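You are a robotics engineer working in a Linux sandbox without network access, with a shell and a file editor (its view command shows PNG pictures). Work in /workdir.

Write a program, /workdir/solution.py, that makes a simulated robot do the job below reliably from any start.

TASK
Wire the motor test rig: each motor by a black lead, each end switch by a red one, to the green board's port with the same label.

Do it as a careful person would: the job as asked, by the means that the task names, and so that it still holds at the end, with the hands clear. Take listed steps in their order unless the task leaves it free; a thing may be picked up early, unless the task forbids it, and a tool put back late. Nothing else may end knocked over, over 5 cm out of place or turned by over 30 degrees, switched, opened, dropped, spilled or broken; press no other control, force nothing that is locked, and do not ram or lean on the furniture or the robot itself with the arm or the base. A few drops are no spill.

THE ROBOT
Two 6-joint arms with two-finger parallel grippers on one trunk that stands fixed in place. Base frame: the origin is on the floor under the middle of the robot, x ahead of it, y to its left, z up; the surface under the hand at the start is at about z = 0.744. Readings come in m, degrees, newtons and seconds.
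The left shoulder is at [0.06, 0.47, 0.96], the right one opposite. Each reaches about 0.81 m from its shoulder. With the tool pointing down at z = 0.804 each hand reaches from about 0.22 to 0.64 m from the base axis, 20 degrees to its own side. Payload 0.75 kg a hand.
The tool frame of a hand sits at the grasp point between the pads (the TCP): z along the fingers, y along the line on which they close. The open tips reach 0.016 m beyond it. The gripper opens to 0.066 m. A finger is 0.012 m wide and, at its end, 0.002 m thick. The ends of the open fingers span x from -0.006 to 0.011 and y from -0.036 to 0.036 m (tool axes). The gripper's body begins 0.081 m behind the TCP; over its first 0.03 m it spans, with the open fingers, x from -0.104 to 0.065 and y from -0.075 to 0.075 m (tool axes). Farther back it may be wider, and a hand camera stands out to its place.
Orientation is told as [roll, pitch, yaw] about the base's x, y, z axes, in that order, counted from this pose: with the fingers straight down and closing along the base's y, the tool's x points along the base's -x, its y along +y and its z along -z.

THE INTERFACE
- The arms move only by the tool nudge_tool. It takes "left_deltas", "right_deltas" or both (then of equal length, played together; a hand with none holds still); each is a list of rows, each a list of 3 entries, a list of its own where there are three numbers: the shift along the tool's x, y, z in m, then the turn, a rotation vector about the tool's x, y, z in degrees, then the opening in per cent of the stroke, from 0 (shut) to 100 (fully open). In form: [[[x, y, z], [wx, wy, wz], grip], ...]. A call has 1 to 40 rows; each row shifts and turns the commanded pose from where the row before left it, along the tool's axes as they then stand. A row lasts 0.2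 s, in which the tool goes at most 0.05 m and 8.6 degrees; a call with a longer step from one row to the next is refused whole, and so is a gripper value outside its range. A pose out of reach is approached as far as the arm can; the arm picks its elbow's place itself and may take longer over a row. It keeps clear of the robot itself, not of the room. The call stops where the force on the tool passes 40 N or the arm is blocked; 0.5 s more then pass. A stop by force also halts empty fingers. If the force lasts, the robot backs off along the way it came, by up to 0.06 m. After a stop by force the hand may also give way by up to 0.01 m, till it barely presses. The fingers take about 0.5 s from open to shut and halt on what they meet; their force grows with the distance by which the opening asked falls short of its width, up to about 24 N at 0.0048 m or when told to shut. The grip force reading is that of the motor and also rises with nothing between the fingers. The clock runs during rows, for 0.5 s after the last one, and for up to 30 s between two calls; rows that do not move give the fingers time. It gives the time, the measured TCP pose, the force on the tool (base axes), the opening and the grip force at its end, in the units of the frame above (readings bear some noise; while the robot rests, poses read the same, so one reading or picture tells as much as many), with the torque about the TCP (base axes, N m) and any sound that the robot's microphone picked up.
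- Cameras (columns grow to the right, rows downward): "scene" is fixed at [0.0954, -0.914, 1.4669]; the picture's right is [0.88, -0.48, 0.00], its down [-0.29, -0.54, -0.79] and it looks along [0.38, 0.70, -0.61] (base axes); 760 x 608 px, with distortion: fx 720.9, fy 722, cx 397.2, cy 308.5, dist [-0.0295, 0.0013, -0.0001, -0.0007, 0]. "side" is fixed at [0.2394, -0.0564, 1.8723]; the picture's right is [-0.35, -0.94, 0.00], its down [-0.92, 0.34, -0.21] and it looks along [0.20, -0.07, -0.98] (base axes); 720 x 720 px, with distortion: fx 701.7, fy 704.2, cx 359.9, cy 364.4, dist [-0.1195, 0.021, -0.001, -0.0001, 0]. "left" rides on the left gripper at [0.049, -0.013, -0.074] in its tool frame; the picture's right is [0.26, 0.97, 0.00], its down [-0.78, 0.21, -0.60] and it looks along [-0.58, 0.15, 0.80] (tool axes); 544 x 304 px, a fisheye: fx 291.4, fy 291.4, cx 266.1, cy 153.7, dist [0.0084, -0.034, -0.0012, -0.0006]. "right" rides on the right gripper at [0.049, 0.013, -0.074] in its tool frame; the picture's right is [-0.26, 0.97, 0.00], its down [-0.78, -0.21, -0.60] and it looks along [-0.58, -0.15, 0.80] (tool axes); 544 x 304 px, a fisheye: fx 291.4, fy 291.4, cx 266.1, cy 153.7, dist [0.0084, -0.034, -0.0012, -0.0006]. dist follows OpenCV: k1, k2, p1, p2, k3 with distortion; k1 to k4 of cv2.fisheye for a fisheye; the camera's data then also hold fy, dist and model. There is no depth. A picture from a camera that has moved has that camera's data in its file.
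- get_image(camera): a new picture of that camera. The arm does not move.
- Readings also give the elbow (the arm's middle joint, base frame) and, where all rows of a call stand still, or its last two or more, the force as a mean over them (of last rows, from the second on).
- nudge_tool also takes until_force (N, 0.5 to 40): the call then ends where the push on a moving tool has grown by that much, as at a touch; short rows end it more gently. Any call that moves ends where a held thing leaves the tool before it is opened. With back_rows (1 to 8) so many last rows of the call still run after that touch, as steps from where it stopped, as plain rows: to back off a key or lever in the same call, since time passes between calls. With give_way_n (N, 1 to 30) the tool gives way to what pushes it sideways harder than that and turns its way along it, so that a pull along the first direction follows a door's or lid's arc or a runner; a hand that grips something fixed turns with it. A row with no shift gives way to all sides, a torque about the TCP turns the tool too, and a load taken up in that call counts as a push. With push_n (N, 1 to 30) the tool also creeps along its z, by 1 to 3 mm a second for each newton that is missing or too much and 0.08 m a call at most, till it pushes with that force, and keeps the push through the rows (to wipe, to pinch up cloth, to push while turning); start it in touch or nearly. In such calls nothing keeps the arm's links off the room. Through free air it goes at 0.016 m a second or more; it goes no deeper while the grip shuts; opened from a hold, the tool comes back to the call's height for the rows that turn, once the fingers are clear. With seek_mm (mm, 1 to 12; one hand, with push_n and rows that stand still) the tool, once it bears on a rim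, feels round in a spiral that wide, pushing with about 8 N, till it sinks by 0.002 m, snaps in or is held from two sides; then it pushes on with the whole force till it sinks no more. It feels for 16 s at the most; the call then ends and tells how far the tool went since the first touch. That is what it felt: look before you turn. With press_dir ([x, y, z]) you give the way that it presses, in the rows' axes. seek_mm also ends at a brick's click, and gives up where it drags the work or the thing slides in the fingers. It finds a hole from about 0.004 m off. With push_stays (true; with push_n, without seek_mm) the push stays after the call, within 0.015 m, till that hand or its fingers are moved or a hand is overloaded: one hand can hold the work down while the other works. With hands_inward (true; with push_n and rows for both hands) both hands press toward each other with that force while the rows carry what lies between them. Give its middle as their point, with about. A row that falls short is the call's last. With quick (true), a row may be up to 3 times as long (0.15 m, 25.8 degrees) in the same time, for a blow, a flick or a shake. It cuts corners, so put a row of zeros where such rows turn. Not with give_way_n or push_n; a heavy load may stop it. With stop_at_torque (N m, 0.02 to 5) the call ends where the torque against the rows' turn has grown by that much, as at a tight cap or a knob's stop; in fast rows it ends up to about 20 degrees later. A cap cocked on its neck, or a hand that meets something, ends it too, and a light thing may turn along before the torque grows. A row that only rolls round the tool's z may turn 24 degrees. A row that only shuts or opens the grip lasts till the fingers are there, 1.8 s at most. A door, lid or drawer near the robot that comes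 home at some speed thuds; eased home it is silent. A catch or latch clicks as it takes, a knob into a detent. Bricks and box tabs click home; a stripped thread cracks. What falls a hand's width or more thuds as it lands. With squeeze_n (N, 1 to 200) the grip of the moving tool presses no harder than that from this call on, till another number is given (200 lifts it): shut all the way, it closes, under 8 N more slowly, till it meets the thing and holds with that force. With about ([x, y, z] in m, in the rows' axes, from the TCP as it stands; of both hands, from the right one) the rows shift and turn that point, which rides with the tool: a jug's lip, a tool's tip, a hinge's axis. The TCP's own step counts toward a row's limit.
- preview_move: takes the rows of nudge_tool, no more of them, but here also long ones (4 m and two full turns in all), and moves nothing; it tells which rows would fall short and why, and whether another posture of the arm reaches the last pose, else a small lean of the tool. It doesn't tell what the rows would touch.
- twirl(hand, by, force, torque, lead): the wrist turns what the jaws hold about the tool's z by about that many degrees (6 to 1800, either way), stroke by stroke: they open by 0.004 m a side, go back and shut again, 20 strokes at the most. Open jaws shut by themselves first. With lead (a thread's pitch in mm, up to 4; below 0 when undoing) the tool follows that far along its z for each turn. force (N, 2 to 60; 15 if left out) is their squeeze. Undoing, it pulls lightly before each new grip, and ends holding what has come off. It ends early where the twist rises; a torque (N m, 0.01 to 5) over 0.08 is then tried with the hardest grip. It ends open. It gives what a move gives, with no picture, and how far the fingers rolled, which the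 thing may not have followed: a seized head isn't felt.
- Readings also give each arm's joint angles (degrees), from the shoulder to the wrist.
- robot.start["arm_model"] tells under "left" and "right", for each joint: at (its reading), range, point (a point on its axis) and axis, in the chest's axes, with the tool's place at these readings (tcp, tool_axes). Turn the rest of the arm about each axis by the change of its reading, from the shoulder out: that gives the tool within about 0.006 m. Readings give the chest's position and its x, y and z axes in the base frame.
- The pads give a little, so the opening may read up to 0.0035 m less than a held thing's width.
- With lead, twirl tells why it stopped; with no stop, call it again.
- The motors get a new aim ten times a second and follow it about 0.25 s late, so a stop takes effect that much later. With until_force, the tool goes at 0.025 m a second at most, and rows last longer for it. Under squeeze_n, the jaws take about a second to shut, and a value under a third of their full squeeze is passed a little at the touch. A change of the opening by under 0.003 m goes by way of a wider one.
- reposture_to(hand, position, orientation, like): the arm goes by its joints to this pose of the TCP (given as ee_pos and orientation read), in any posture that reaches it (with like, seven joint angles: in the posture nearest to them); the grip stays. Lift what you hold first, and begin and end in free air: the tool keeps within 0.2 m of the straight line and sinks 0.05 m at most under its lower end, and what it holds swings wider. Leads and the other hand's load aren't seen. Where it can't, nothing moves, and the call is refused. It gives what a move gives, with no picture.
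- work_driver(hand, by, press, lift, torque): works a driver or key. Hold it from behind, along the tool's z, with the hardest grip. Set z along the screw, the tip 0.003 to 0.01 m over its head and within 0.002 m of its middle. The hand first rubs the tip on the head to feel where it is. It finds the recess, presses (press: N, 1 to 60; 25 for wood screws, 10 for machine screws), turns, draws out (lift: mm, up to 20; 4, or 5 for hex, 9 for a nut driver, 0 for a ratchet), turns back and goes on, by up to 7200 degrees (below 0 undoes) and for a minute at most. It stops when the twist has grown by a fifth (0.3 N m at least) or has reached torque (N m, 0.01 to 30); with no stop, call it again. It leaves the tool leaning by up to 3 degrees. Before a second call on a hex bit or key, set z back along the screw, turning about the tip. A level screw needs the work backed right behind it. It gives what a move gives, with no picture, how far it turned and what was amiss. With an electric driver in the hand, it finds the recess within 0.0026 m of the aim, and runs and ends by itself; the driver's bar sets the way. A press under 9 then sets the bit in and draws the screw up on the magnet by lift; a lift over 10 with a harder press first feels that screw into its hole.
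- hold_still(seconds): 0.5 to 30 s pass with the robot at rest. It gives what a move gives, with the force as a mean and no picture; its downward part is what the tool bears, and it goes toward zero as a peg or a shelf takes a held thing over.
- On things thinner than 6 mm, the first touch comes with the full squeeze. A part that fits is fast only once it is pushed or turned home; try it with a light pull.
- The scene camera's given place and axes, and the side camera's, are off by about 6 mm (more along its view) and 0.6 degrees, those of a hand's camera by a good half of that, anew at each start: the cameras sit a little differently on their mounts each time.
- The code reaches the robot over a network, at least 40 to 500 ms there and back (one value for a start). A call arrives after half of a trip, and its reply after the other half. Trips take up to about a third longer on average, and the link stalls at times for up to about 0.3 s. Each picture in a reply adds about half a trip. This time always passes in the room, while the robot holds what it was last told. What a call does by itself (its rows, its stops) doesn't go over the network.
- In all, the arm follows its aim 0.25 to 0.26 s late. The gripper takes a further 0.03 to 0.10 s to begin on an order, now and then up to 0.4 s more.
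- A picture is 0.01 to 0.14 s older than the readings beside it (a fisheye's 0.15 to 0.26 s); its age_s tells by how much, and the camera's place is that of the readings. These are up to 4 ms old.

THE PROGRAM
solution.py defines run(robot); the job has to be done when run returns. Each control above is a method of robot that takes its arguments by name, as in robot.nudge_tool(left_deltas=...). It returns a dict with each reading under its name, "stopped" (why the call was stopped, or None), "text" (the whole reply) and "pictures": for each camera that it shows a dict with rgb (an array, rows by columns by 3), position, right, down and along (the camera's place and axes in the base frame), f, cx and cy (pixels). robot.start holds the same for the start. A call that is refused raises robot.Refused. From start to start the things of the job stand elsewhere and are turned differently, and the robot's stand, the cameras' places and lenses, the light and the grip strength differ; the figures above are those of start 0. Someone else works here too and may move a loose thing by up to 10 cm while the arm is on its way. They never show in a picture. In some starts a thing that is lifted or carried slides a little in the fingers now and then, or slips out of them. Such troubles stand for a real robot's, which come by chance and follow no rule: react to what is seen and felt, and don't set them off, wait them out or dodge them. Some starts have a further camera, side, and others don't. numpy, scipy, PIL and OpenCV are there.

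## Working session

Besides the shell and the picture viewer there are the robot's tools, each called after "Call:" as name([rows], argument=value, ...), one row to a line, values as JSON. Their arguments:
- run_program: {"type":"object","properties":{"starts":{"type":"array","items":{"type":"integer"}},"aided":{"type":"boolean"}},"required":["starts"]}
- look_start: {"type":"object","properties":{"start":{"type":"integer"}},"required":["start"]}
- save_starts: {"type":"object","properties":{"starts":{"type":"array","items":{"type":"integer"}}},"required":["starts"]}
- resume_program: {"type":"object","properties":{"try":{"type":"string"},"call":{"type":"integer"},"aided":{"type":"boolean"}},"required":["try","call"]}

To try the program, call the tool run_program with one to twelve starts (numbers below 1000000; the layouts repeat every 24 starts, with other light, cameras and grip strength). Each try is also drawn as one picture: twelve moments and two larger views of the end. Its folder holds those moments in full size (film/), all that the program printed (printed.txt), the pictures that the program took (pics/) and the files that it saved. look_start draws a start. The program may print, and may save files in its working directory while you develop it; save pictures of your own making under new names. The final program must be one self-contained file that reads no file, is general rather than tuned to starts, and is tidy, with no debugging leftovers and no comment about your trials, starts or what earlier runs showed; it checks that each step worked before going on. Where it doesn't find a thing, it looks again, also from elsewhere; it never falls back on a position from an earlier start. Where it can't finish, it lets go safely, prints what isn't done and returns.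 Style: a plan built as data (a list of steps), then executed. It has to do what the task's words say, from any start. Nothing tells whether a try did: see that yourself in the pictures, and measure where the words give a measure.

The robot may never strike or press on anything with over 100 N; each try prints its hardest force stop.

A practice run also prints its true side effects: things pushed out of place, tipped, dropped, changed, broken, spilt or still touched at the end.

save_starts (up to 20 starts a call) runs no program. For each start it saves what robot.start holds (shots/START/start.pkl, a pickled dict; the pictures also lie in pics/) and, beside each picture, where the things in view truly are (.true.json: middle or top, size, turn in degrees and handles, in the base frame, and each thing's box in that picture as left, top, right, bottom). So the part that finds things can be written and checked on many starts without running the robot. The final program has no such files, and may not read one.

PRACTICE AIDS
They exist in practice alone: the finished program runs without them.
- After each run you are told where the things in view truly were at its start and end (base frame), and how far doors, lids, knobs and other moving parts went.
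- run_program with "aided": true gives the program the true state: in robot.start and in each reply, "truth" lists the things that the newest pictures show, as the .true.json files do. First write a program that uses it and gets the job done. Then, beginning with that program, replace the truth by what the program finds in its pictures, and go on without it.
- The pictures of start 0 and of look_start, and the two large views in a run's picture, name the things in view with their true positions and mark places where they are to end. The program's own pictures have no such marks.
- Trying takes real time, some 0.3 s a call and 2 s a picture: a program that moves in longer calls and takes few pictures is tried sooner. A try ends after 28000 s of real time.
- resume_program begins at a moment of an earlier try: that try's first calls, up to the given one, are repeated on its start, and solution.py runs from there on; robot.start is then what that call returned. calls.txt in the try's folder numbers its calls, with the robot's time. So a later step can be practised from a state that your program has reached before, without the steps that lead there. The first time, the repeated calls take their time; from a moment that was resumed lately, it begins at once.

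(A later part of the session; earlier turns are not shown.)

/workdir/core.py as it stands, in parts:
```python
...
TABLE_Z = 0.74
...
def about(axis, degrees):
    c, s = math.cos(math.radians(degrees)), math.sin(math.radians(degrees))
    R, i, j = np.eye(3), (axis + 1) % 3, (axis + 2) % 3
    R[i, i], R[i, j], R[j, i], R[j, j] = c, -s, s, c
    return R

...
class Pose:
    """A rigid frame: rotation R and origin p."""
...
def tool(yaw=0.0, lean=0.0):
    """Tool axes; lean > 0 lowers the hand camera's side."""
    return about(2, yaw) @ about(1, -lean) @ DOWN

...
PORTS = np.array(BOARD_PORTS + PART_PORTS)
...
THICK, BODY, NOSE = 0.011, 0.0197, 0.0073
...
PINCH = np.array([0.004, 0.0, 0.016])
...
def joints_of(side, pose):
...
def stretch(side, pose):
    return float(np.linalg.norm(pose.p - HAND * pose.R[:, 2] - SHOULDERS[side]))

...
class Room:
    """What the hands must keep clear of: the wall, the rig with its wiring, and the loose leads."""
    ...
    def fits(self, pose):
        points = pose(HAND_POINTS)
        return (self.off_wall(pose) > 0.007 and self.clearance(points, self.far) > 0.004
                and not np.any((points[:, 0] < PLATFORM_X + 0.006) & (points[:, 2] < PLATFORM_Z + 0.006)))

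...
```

View /workdir/v/lay.png

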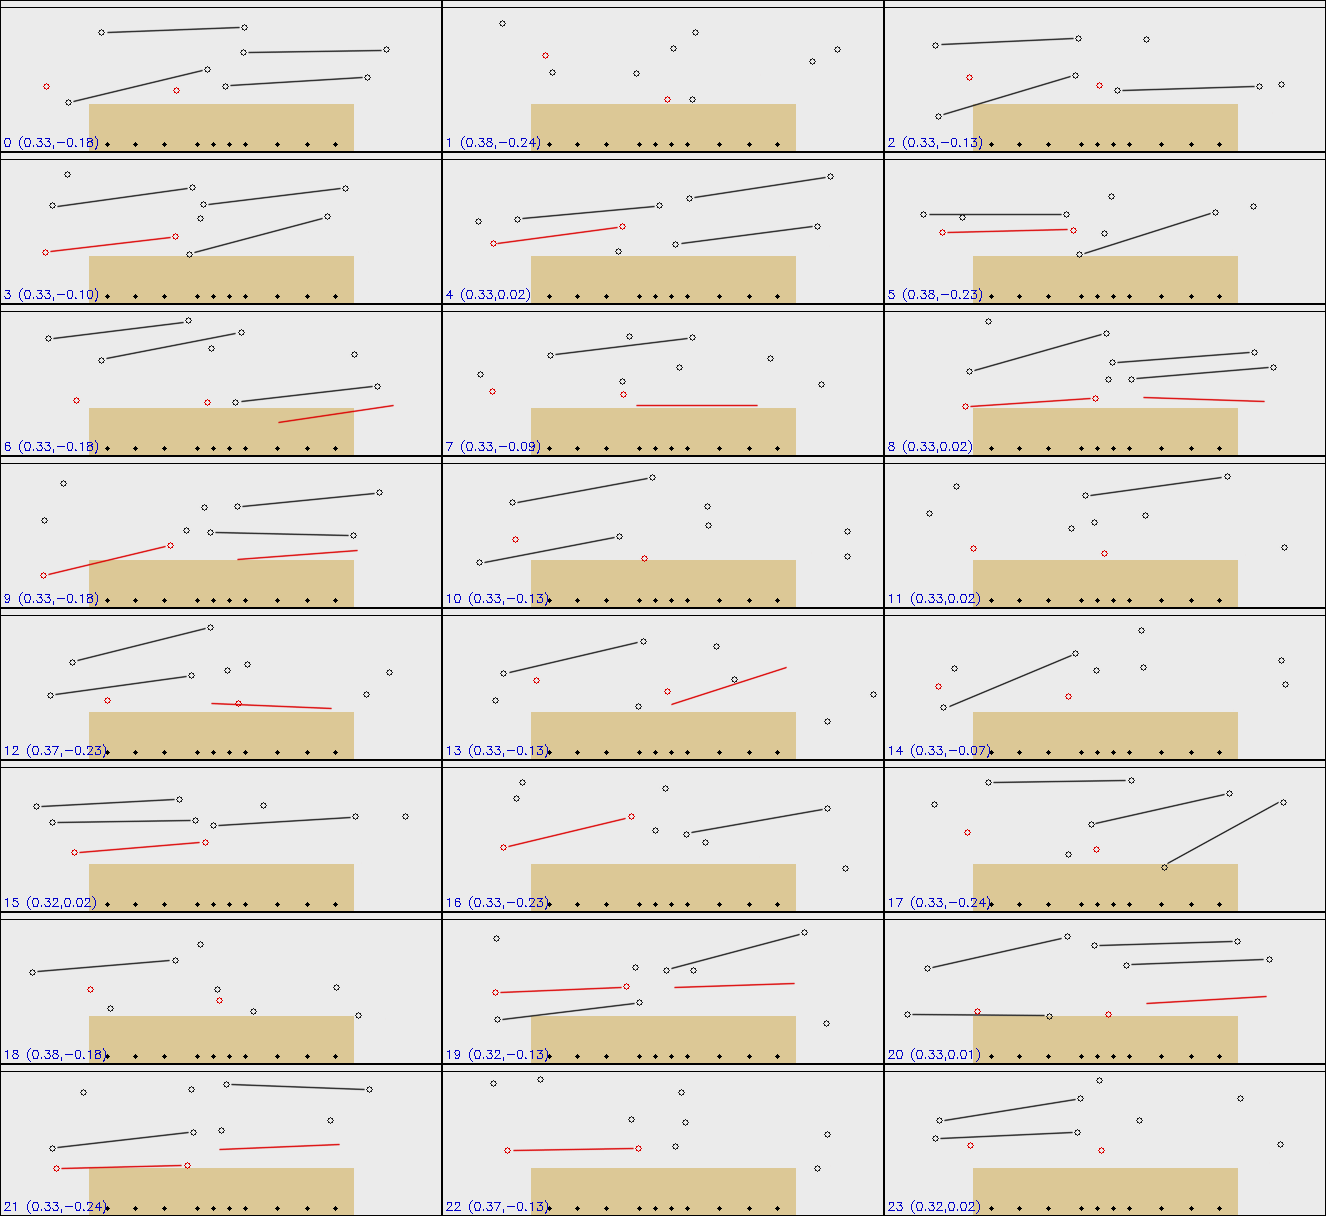

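```bash
cd /workdir; cat > lean.py <<'E'
from core import *
np.set_printoptions(precision=0,suppress=True,linewidth=200)
def hand(rig,port,lean,tilt,h=0.0,x=0):
    sw=lean+tilt; R=about(1,sw); held=Pose(R,PINCH-R@[0,0,-0.016])
    return rig@Pose(tool(0,-tilt),PORTS[port]+[x,0,h])@Pose(p=[0,0,-NOSE])@held.inv
for x in(0.322,0.375):
  for y in(-0.235,-0.18,-0.13,-0.08,0.02):
    rig=Pose(np.eye(3),(x,y,TABLE_Z)); room=Room(rig,0.322)
    for port in (6,7,11,8,9):
        side='left' if PORTS[port,1]+y>0 else 'right'
        s=''
        for lean in(20,25,30,35,40):
            p=hand(rig,port,lean,0,-0.007); q=joints_of(side,p); p2=hand(rig,port,lean,62-lean,0.01,-0.03)
            q2=joints_of(side,p2)
            s+=f' | {stretch(side,p)*1000:3.0f} {q[1]:4.0f} {q[3]:4.0f} {q[4]:3.0f} {q2[3]:4.0f} {q2[4]:3.0f}{" " if room.fits(p) else "X"}'
        if stretch(side,p)<0.3 or abs(q[3])>70: print(x,f'{y:6.3f}',f'{port:2d}',side[0],s)
E
python3 lean.py
```

```text
0.322 -0.235 11 r  | 193  -78  -54  12  -45  15  | 177  -78  -90  13  -74  15  | 162  -76 -114  18  -98  19  | 149  -74 -126  26 -111  25  | 138  -70 -131  35 -118  33 
0.322 -0.235  8 r  | 185  -90   -8  16   -7  20  | 166  -92  -20   9  -14  14  | 148  -92  -80   4  -33   9  | 129  -92 -147  10  -89   6  | 112  -90 -159  20 -134  12 
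0.322 -0.235  9 r  | 190  -89   19  17   17  21  | 172  -90   38  12   30  17  | 154  -91   79  10   54  14  | 137  -90  117  14   84  15  | 121  -88  134  22  107  20 
0.322 -0.180 11 r  | 225  -74  -49  18  -44  20  | 211  -73  -72  18  -63  21  | 199  -72  -91  22  -80  24  | 188  -71 -103  28  -91  29  | 180  -68 -110  34  -98  35 
0.322 -0.180  8 r  | 198  -88  -25  19  -22  23  | 181  -89  -45  15  -37  19  | 164  -89  -76  14  -59  18  | 148  -88 -103  18  -81  20  | 133  -86 -120  25  -97  25 
0.322 -0.180  9 r  | 184  -90   -2  16   -2  20  | 165  -92   -5   9   -4  14  | 146  -93  -62   1   -9   7  | 128  -92 -171   9  -97   2  | 110  -90 -175  19 -166   9 
0.322 -0.130 11 r  | 260  -69  -43  23  -40  25  | 249  -69  -60  23  -55  25  | 238  -68  -76  25  -68  28  | 230  -67  -87  30  -79  32  | 223  -65  -95  35  -86  37 
0.322 -0.130  8 r  | 222  -83  -31  23  -29  26  | 207  -84  -49  21  -43  24  | 192  -84  -69  21  -59  25  | 179  -83  -87  24  -74  27  | 167  -81 -100  30  -85  32 
0.322 -0.130  9 r  | 192  -89  -20  18  -18  21  | 174  -90  -40  13  -32  17  | 156  -91  -78  11  -55  15  | 139  -90 -114  15  -84  16  | 123  -88 -131  23 -105  21 
0.322 -0.080  6 l  | 322  -68   30  35   29  37  | 312  -68   41  34   39  37  | 303  -68   52  34   49  37  | 294  -67   62  36   58  39  | 287  -66   71  39   66  42 
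0.322 -0.080 11 r  | 300  -64  -38  27  -36  29  | 290  -64  -52  28  -48  30  | 281  -64  -64  29  -60  32  | 274  -62  -75  33  -69  35  | 268  -61  -83  37  -76  39 
0.322 -0.080  8 r  | 254  -78  -32  27  -31  30  | 240  -79  -47  26  -43  29  | 228  -78  -62  26  -56  30  | 217  -78  -76  29  -68  32  | 207  -76  -87  33  -77  36 
0.322 -0.080  9 r  | 212  -85  -29  21  -27  25  | 195  -86  -48  19  -42  22  | 180  -86  -72  19  -60  22  | 165  -85  -93  22  -77  25  | 152  -83 -107  28  -90  30 
0.322  0.020  6 l  | 247  -79   32  26   30  29  | 233  -80   47  25   43  28  | 220  -80   64  25   57  29  | 209  -79   78  28   69  31  | 198  -77   89  33   79  36 
0.322  0.020  7 l  | 298  -72   31  32   30  35  | 287  -72   43  31   41  34  | 277  -72   55  32   51  35  | 268  -71   66  34   61  37  | 260  -69   75  37   69  40 
0.322  0.020  8 r  | 331  -67  -30  36  -29  38  | 321  -67  -40  35  -38  37  | 311  -67  -51  35  -48  38  | 303  -66  -61  37  -57  40  | 296  -65  -69  40  -64  43 
0.322  0.020  9 r  | 275  -75  -32  30  -30  32  | 263  -75  -45  29  -42  32  | 252  -75  -58  29  -54  32  | 242  -74  -71  31  -64  35  | 233  -73  -81  35  -73  38 
0.375 -0.235 11 r  | 240  -72  -38  12  -35  14  | 224  -72  -77  10  -66  12  | 208  -72 -113  14 -100  14  | 193  -70 -131  21 -120  20  | 180  -68 -138  30 -129  29 
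0.375 -0.235  8 r  | 235  -81   -6  17   -6  20  | 216  -82  -14  10  -11  13  | 198  -83  -65   3  -32   6  | 180  -83 -153   8 -122   5  | 163  -82 -165  18 -155  13 
0.375 -0.235  9 r  | 240  -81   14  18   13  21  | 221  -82   29  12   25  15  | 203  -82   73   8   52  10  | 186  -82  124  11   99  10  | 170  -81  144  19  128  16 
0.375 -0.180 11 r  | 266  -68  -39  18  -37  19  | 251  -69  -64  16  -58  18  | 238  -68  -89  18  -81  20  | 225  -67 -107  23  -97  24  | 214  -65 -117  30 -108  30 
0.375 -0.180  8 r  | 246  -80  -19  19  -18  22  | 228  -81  -37  14  -32  17  | 211  -81  -72  11  -58  14  | 194  -81 -109  14  -90  14  | 179  -79 -129  21 -114  19 
0.375 -0.180  9 r  | 234  -81   -1  17   -1  19  | 216  -83   -4   9   -3  13  | 197  -83  -32   1   -9   5  | 179  -83 -173   8 -160   3  | 162  -82 -176  17 -174  12 
0.375 -0.130 11 r  | 297  -65  -37  22  -35  24  | 284  -65  -55  21  -52  23  | 272  -65  -74  22  -69  24  | 261  -64  -90  26  -83  27  | 251  -62 -101  31  -93  32 
0.375 -0.130  8 r  | 266  -76  -25  23  -24  25  | 249  -77  -42  19  -39  22  | 233  -78  -66  17  -58  20  | 219  -77  -90  19  -79  21  | 205  -76 -108  25  -96  26 
0.375 -0.130  9 r  | 241  -80  -15  18  -14  21  | 222  -82  -31  12  -27  15  | 205  -82  -73   8  -54  11  | 187  -82 -121  12  -97  11  | 171  -80 -141  19 -125  17 
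0.375 -0.080  6 l  | 354  -64   27  35   27  37  | 342  -64   38  33   37  35  | 330  -64   50  32   48  34  | 320  -64   62  33   59  35  | 311  -63   73  35   69  38 
0.375 -0.080 11 r  | 332  -60  -34  27  -33  29  | 321  -61  -48  26  -46  28  | 310  -60  -63  27  -60  29  | 300  -60  -76  29  -72  31  | 292  -58  -87  33  -81  35 
0.375 -0.080  8 r  | 292  -72  -28  27  -27  29  | 278  -73  -42  24  -40  26  | 264  -73  -60  23  -55  26  | 250  -73  -78  24  -71  27  | 239  -72  -93  28  -84  30 
0.375 -0.080  9 r  | 257  -78  -23  21  -22  24  | 240  -79  -41  17  -37  20  | 223  -79  -69  15  -59  18  | 208  -79  -97  17  -83  19  | 193  -78 -116  23 -102  23 
0.375  0.020  6 l  | 287  -73   27  26   27  28  | 271  -74   43  23   40  25  | 257  -74   61  22   56  25  | 244  -74   80  24   72  26  | 231  -73   95  28   86  30 
0.375  0.020  7 l  | 332  -67   28  32   27  34  | 319  -67   40  30   38  32  | 307  -67   53  29   50  31  | 296  -67   67  30   63  33  | 286  -66   79  33   73  35 
0.375  0.020  8 r  | 361  -63  -27  36  -26  37  | 349  -63  -37  34  -36  36  | 338  -63  -49  33  -47  35  | 328  -63  -61  34  -58  36  | 319  -62  -72  36  -67  38 
0.375  0.020  9 r  | 311  -70  -28  29  -27  31  | 297  -70  -41  27  -39  29  | 284  -71  -57  26  -53  29  | 272  -70  -72  27  -66  30  | 261  -69  -85  31  -78  33 
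```

```bash
cd /workdir; cut -c1-200 runs/023_start7/log.txt; grep -h -B5 -A1 "heard=snap" runs/021_start11/log.txt | cut -c1-190 | head -50
```

```text
    #76 look r 41 0.67 s2 [0.6 0.5 0.9] pinch [148.8 -81.4  32.7]
   held#76 b71 pinch[ -0.9 -21.1] sc 0.80  (guess b68 [ -0. -18.])
    #77 rep r 0  [0.469, -0.1676, 0.7843] [3.1, 18.8, -109.2] F [0.0, 0.0, -0.3] op 0.0159 q [16.4, 33.4, 130.2] t 241.2
    #78 nud r 20  [0.2862, -0.131, 0.836] [-3.9, -39.3, 5.0] F [0.1, 1.2, -1.4] op 0.0159 q [-58.7, 45.9, 114.9] t 246.0
    #79 look r 269 0.84 s1 [ 0.1  0.6 -0.1] pinch [-33.1 -59.3  78.4]
   held#79 b68 pinch[ -0.6 -20.7] sc 0.66  (guess b71 [ -0.9 -21.1])
    #82 nud r 4  [0.3014, -0.1305, 0.812] [-3.7, -39.0, 4.5] F [-0.9, -2.0, 1.8] op 0.0159 q [-62.2, 42.9, 117.9] t 248.8
    #83 look r 244 0.80 s0 [-0.   0.5 -0.2] pinch [-17.7 -59.1  54.7]
== near tip [-2.1  0.4  3.1] pinch [12.3  0.9 27.1] kin [12.3  1.2 27. ]
    #84 nud r 2  [0.3034, -0.1289, 0.8116] [-2.9, -39.3, 4.1] F [-0.8, 0.5, 0.7] op 0.0159 q [-63.1, 42.4, 118.8] t 250.5
    #85 nud r 2  [0.3042, -0.1306, 0.8114] [-3.7, -39.4, 4.0] F [-1.0, -2.3, 0.4] op 0.0159 q [-62.6, 43.2, 118.5] t 251.6
    #86 look r 229 0.81 s0 [-0.   0.2 -0.3] pinch [-14.9 -59.5  53.9]
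== over tip [0.8 0.1 2.2] pinch [15.1  0.5 26.3] kin [15.1  0.7 26.1]
    #87 nud r 6 {'push_n': 2} [0.3048, -0.1307, 0.8064] [-4.1, -39.5, 4.4] F [-2.4, -4.1, 4.1] op 0.0159 q [-63.5, 43.0, 119.2] t 254.1
    #88 look r 226 0.76 s0 [ 0.1  0.1 -0.3] pinch [-14.2 -59.7  49.2]
== pressed tip [ 1.6 -0.3 -2.5] pinch [15.8  0.3 21.6] kin [15.9  0.4 21.4]
    #89 nud r 2 {'squeeze_n': 5} [0.3058, -0.1297, 0.8062] [-3.6, -39.8, 4.0] F [-0.4, -1.4, 2.2] op 0.0166 q [-64.2, 42.9, 120.1] t 255.7
    #90 nud r 6 {'push_n': 2} [0.3045, -0.1296, 0.807] [-3.4, -40.2, 3.4] F [2.9, -0.4, 3.7] op 0.0166 q [-64.3, 43.4, 120.9] t 257.6
    #91 look r 225 0.76 s0 [-0.1  0.2 -0.3] pinch [-14.1 -58.9  49.7]
== half tip [ 1.9  0.9 -2.2] pinch [15.9  1.1 22.1] kin [15.8  1.3 21.8]
    #92 nud r 10 {'push_n': 2} [0.2869, -0.129, 0.8047] [-3.8, -40.2, 3.7] F [2.9, 1.0, 1.2] op 0.0167 q [-63.4, 44.7, 122.8] t 260.8
    #93 look r 261 0.73 s0 [ 0.2 -0.  -0.2] pinch [-32.1 -58.5  47.5]
== full tip [-16.1   1.2  -4.4] pinch [-2.1  1.5 19.9] kin [-1.9  1.5 19.7]
    #96 nud r 3 {'squeeze_n': 200} [0.286, -0.1293, 0.8045] [-3.6, -40.3, 3.6] F [1.6, 1.1, 4.3] op 0.0161 q [-63.6, 44.6, 123.1] t 263.4
  ! #97 nudge_tool heard=snap stopped=row 5 (right hand): sankhe measured one [0.0004, 0.0003, -0.0027]
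    #97 nud r 5 {'push_n': 14, 'seek_mm': 4} [0.2862, -0.1292, 0.8018] [-3.2, -40.8, 3.1] F [0.0, 0.0, 2.6] op 0.016 q [-64.8, 44.6, 125.0] t 270.2
    #98 look r 235 0.71 s0 [ 0.3  0.2 -0.4] pinch [-32.3 -58.4  44.6]
== seek tip [-16.    1.5  -7.4] pinch [-2.3  1.6 17. ] kin [-2.   1.8 16.7]
    #99 nud r 3 {'squeeze_n': 200} [0.286, -0.1294, 0.8018] [-3.2, -40.7, 2.9] F [0.7, -0.9, 0.7] op 0.027 q [-64.7, 44.6, 125.0] t 272.2
    #100 nud r 5  [0.2567, -0.1268, 0.8375] [-3.4, -40.8, 2.7] F [0.9, 2.7, -2.1] op 0.027 q [-57.5, 50.1, 120.3] t 274.0
    #101 look r 413 0.81 s0 [-0.   0.1 -0.3] pinch [-62.3 -55.7  79.7]
== off tip [-46.2   4.2  27.8] pinch [-32.3   4.3  52.1] kin [-32.3   4.4  51.8]
    #64 nud l 4  [0.2724, 0.1555, 0.8105] [-1.9, -11.8, 0.0] F [0.7, -0.9, 1.2] op 0.0117 q [-15.9, 36.2, 73.1] t 163.4
    #65 nud l 4  [0.2931, 0.1544, 0.8091] [-2.2, -11.9, 0.3] F [-1.0, 2.0, 0.3] op 0.0117 q [-15.1, 36.2, 69.8] t 165.1
    #66 look l 239 0.88 s1 [-0.5  0.5  0.4] pinch [-25.7 143.7  52.1]
    #67 nud l 2  [0.2946, 0.1537, 0.8076] [-2.3, -12.3, 0.6] F [-0.6, 2.0, 0.3] op 0.0117 q [-16.0, 35.8, 70.8] t 166.9
    #68 nud l 2  [0.2936, 0.1543, 0.8074] [-2.0, -12.1, 0.3] F [-1.0, 0.0, -0.5] op 0.0117 q [-15.7, 36.0, 70.3] t 168.1
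  ! #69 nudge_tool heard=snap stopped=row 5 (left hand): sankhe measured one [-0.0033, 0.0014, -0.0069]
    #69 nud l 5 {'push_n': 14, 'seek_mm': 4} [0.2914, 0.1527, 0.7971] [-3.8, -13.6, 0.8] F [-0.2, 1.1, 3.8] op 0.0117 q [-18.7, 31.5, 74.4] t 177.0
--
    #143 nud l 3  [0.3392, -0.0359, 0.8092] [-1.7, -7.4, 0.2] F [-1.5, 3.7, 1.6] op 0.0119 q [-6.3, 68.2, 65.3] t 341.9
    #144 nud l 4  [0.3592, -0.038, 0.811] [-2.5, -7.0, 0.6] F [-3.9, 4.5, 0.0] op 0.0119 q [-5.3, 69.9, 63.1] t 343.5
    #145 look l 227 0.91 s0 [-0.3  0.  -0.1] pinch [ 38.8 -49.6  54.9]
    #146 nud l 2  [0.36, -0.0393, 0.8098] [-2.7, -7.6, 0.7] F [1.0, -1.1, 1.1] op 0.0119 q [-5.7, 69.5, 63.6] t 345.3
    #147 nud l 2  [0.3603, -0.0384, 0.8091] [-2.5, -7.8, 0.6] F [0.7, -1.5, 0.1] op 0.0119 q [-6.1, 69.5, 63.6] t 346.5
  ! #148 nudge_tool heard=snap stopped=row 5 (left hand): sankhe measured one [-0.0028, 0.0019, -0.0068]
    #148 nud l 5 {'push_n': 14, 'seek_mm': 4} [0.3583, -0.0382, 0.7978] [-3.7, -9.1, 0.4] F [-1.6, 1.2, -1.0] op 0.0119 q [-6.9, 64.4, 64.3] t 355.4
--
    #197 nud l 3  [0.2961, 0.3, 0.8435] [-2.1, -15.7, 0.1] F [-2.2, 1.1, 0.2] op 0.0156 q [-18.3, 29.1, 56.7] t 452.8
    #198 look l 91 0.70 s0 [-0.3  0.3 -0.1] pinch [-24.1 288.1  85.3]
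    #199 nud l 2  [0.3006, 0.2961, 0.8442] [-2.8, -15.8, 0.5] F [-1.7, 0.5, 0.2] op 0.0156 q [-17.6, 28.7, 56.1] t 454.7
    #200 nud l 2  [0.3016, 0.2986, 0.8459] [-2.6, -16.3, 1.1] F [2.2, -1.7, -1.6] op 0.0156 q [-18.8, 28.9, 57.5] t 455.9
    #201 nud l 2  [0.3005, 0.2979, 0.845] [-2.5, -16.0, 0.4] F [-0.7, 0.9, 0.4] op 0.0156 q [-18.0, 28.9, 56.2] t 457.1
  ! #202 nudge_tool heard=snap stopped=row 5 (left hand): sankhe measured one [-0.0032, 0.0006, -0.0068]
    #202 nud l 5 {'push_n': 14, 'seek_mm': 4} [0.299, 0.2963, 0.834] [-3.0, -17.2, 0.6] F [-1.0, 1.9, 6.4] op 0.0156 q [-22.4, 25.2, 61.6] t 466.6
--
    #262 nud l 3  [0.2842, 0.0714, 0.8079] [-3.3, -11.3, 0.6] F [-1.2, 2.3, 0.8] op 0.0156 q [-12.8, 43.6, 73.5] t 599.9
    #263 nud l 3  [0.3022, 0.0714, 0.8065] [-3.4, -11.4, 0.9] F [-1.3, 2.7, 0.2] op 0.0156 q [-12.3, 43.8, 71.2] t 601.3
    #264 look l 269 0.80 s1 [-0.1  0.5  0. ] pinch [-16.4  60.4  49.8]
    #265 nud l 3  [0.2892, 0.0712, 0.8064] [-3.4, -11.4, 0.5] F [3.1, -1.8, -2.1] op 0.0156 q [-12.8, 43.3, 72.8] t 603.2
    #266 nud l 2  [0.2889, 0.0715, 0.8073] [-3.5, -11.5, 0.4] F [2.0, -3.2, -1.2] op 0.0156 q [-12.8, 43.2, 72.7] t 604.4
  ! #267 nudge_tool heard=snap stopped=row 5 (left hand): sankhe measured one [-0.0025, 0.0028, -0.0066]
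    #267 nud l 5 {'push_n': 14, 'seek_mm': 4} [0.2878, 0.0711, 0.798] [-5.1, -12.6, 1.4] F [-2.2, 1.0, 3.3] op 0.0156 q [-14.6, 39.3, 75.6] t 619.6
--
    #315 nud r 4  [0.2801, -0.1231, 0.8082] [0.1, -11.0, 1.8] F [0.1, 0.6, 0.9] op 0.012 q [-14.3, 41.6, 70.7] t 716.1
    #316 nud r 3  [0.2992, -0.1218, 0.8096] [0.2, -11.0, 2.1] F [-0.6, -2.8, 0.3] op 0.012 q [-13.7, 42.3, 67.5] t 717.4
    #317 look r 280 0.86 s1 [-0.6 -0.4 -0.1] pinch [ -24.8 -143.6   52.6]
    #318 nud r 2  [0.2984, -0.1217, 0.8078] [-0.1, -10.6, 1.9] F [-1.9, -2.0, 0.2] op 0.012 q [-13.3, 42.7, 67.4] t 719.2
    #319 nud r 2  [0.2972, -0.1206, 0.8067] [0.3, -10.1, 1.1] F [-1.3, -1.2, 0.8] op 0.012 q [-12.6, 42.6, 67.6] t 720.5
  ! #320 nudge_tool heard=snap stopped=row 5 (right hand): sankhe measured one [0.0001, 0.0001, -0.0049]
    #320 nud r 5 {'push_n': 14, 'seek_mm': 4} [0.2975, -0.1194, 0.7968] [-0.1, -10.1, 0.6] F [-1.0, -0.1, 2.1] op 0.012 q [-13.1, 41.9, 68.8] t 726.8
--
    #368 nud r 3  [0.3395, 0.0721, 0.8141] [-0.3, -21.3, 1.2] F [-0.8, -0.1, 1.8] op 0.0117 q [-21.0, 70.6, 73.8] t 825.2
    #369 nud r 3  [0.3629, 0.0667, 0.8074] [-1.0, -21.2, 0.7] F [-3.1, -6.2, 1.2] op 0.0117 q [-20.7, 72.1, 71.5] t 826.8
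    #370 look r 155 0.77 s1 [ 0.3 -0.  -0.7] pinch [42.2 45.1 50.5]
    #371 nud r 2  [0.3599, 0.0703, 0.8085] [-0.7, -21.3, 1.1] F [-2.9, -6.4, -0.1] op 0.0117 q [-20.7, 72.1, 71.4] t 828.6
    #372 nud r 2  [0.3601, 0.0706, 0.8094] [-0.7, -21.5, 1.5] F [-0.7, -1.1, -0.2] op 0.0117 q [-20.8, 72.1, 71.0] t 829.8
  ! #373 nudge_tool heard=snap stopped=row 5 (right hand): sankhe measured one [-0.0004, -0.003, -0.0063]
    #373 nud r 5 {'push_n': 14, 'seek_mm': 4} [0.3609, 0.0715, 0.7988] [0.7, -22.6, 1.3] F [1.2, 3.5, 5.0] op 0.0117 q [-21.9, 67.5, 72.8] t 838.1
--
    #485 nud l 6  [0.3095, 0.154, 0.8056] [-1.7, -12.2, -0.6] F [-0.5, 2.9, 1.3] op 0.0119 q [-15.4, 36.4, 67.2] t 1099.1
    #486 nud l 3  [0.2954, 0.152, 0.8075] [-2.1, -12.6, -0.4] F [1.8, -1.6, -1.2] op 0.0119 q [-16.4, 35.7, 70.3] t 1100.6
```

```bash
cd /workdir; ls runs/023_start7 runs/023_start7/film | head -50; python3 - <<'E'
import cv2,numpy as np
d='runs/023_start7/'
a=[cv2.imread(d+f) for f in('e1_scene.png','e1_side.png')]
cv2.imwrite('v/t.png',np.hstack(a))
E
```

```text
runs/023_start7:
calls.txt
d076.jpg
d079.jpg
e0_scene.png
e0_side.png
e1_scene.png
e1_side.png
e2_scene.png
e2_side.png
film
film.png
log.txt
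p076.pkl
p076.png
p079.pkl
p079.png
p083.pkl
p083.png
p086.pkl
p086.png
p088.pkl
p088.png
p091.pkl
p091.png
p093.pkl
p093.png
p098.pkl
p098.png
pics
printed.txt
solution.py

runs/023_start7/film:
00_0s.png
01_17s.png
02_36s.png
03_58s.png
04_78s.png
05_96s.png
06_130s.png
07_154s.png
08_183s.png
09_225s.png
10_261s.png
11_275s.png
```

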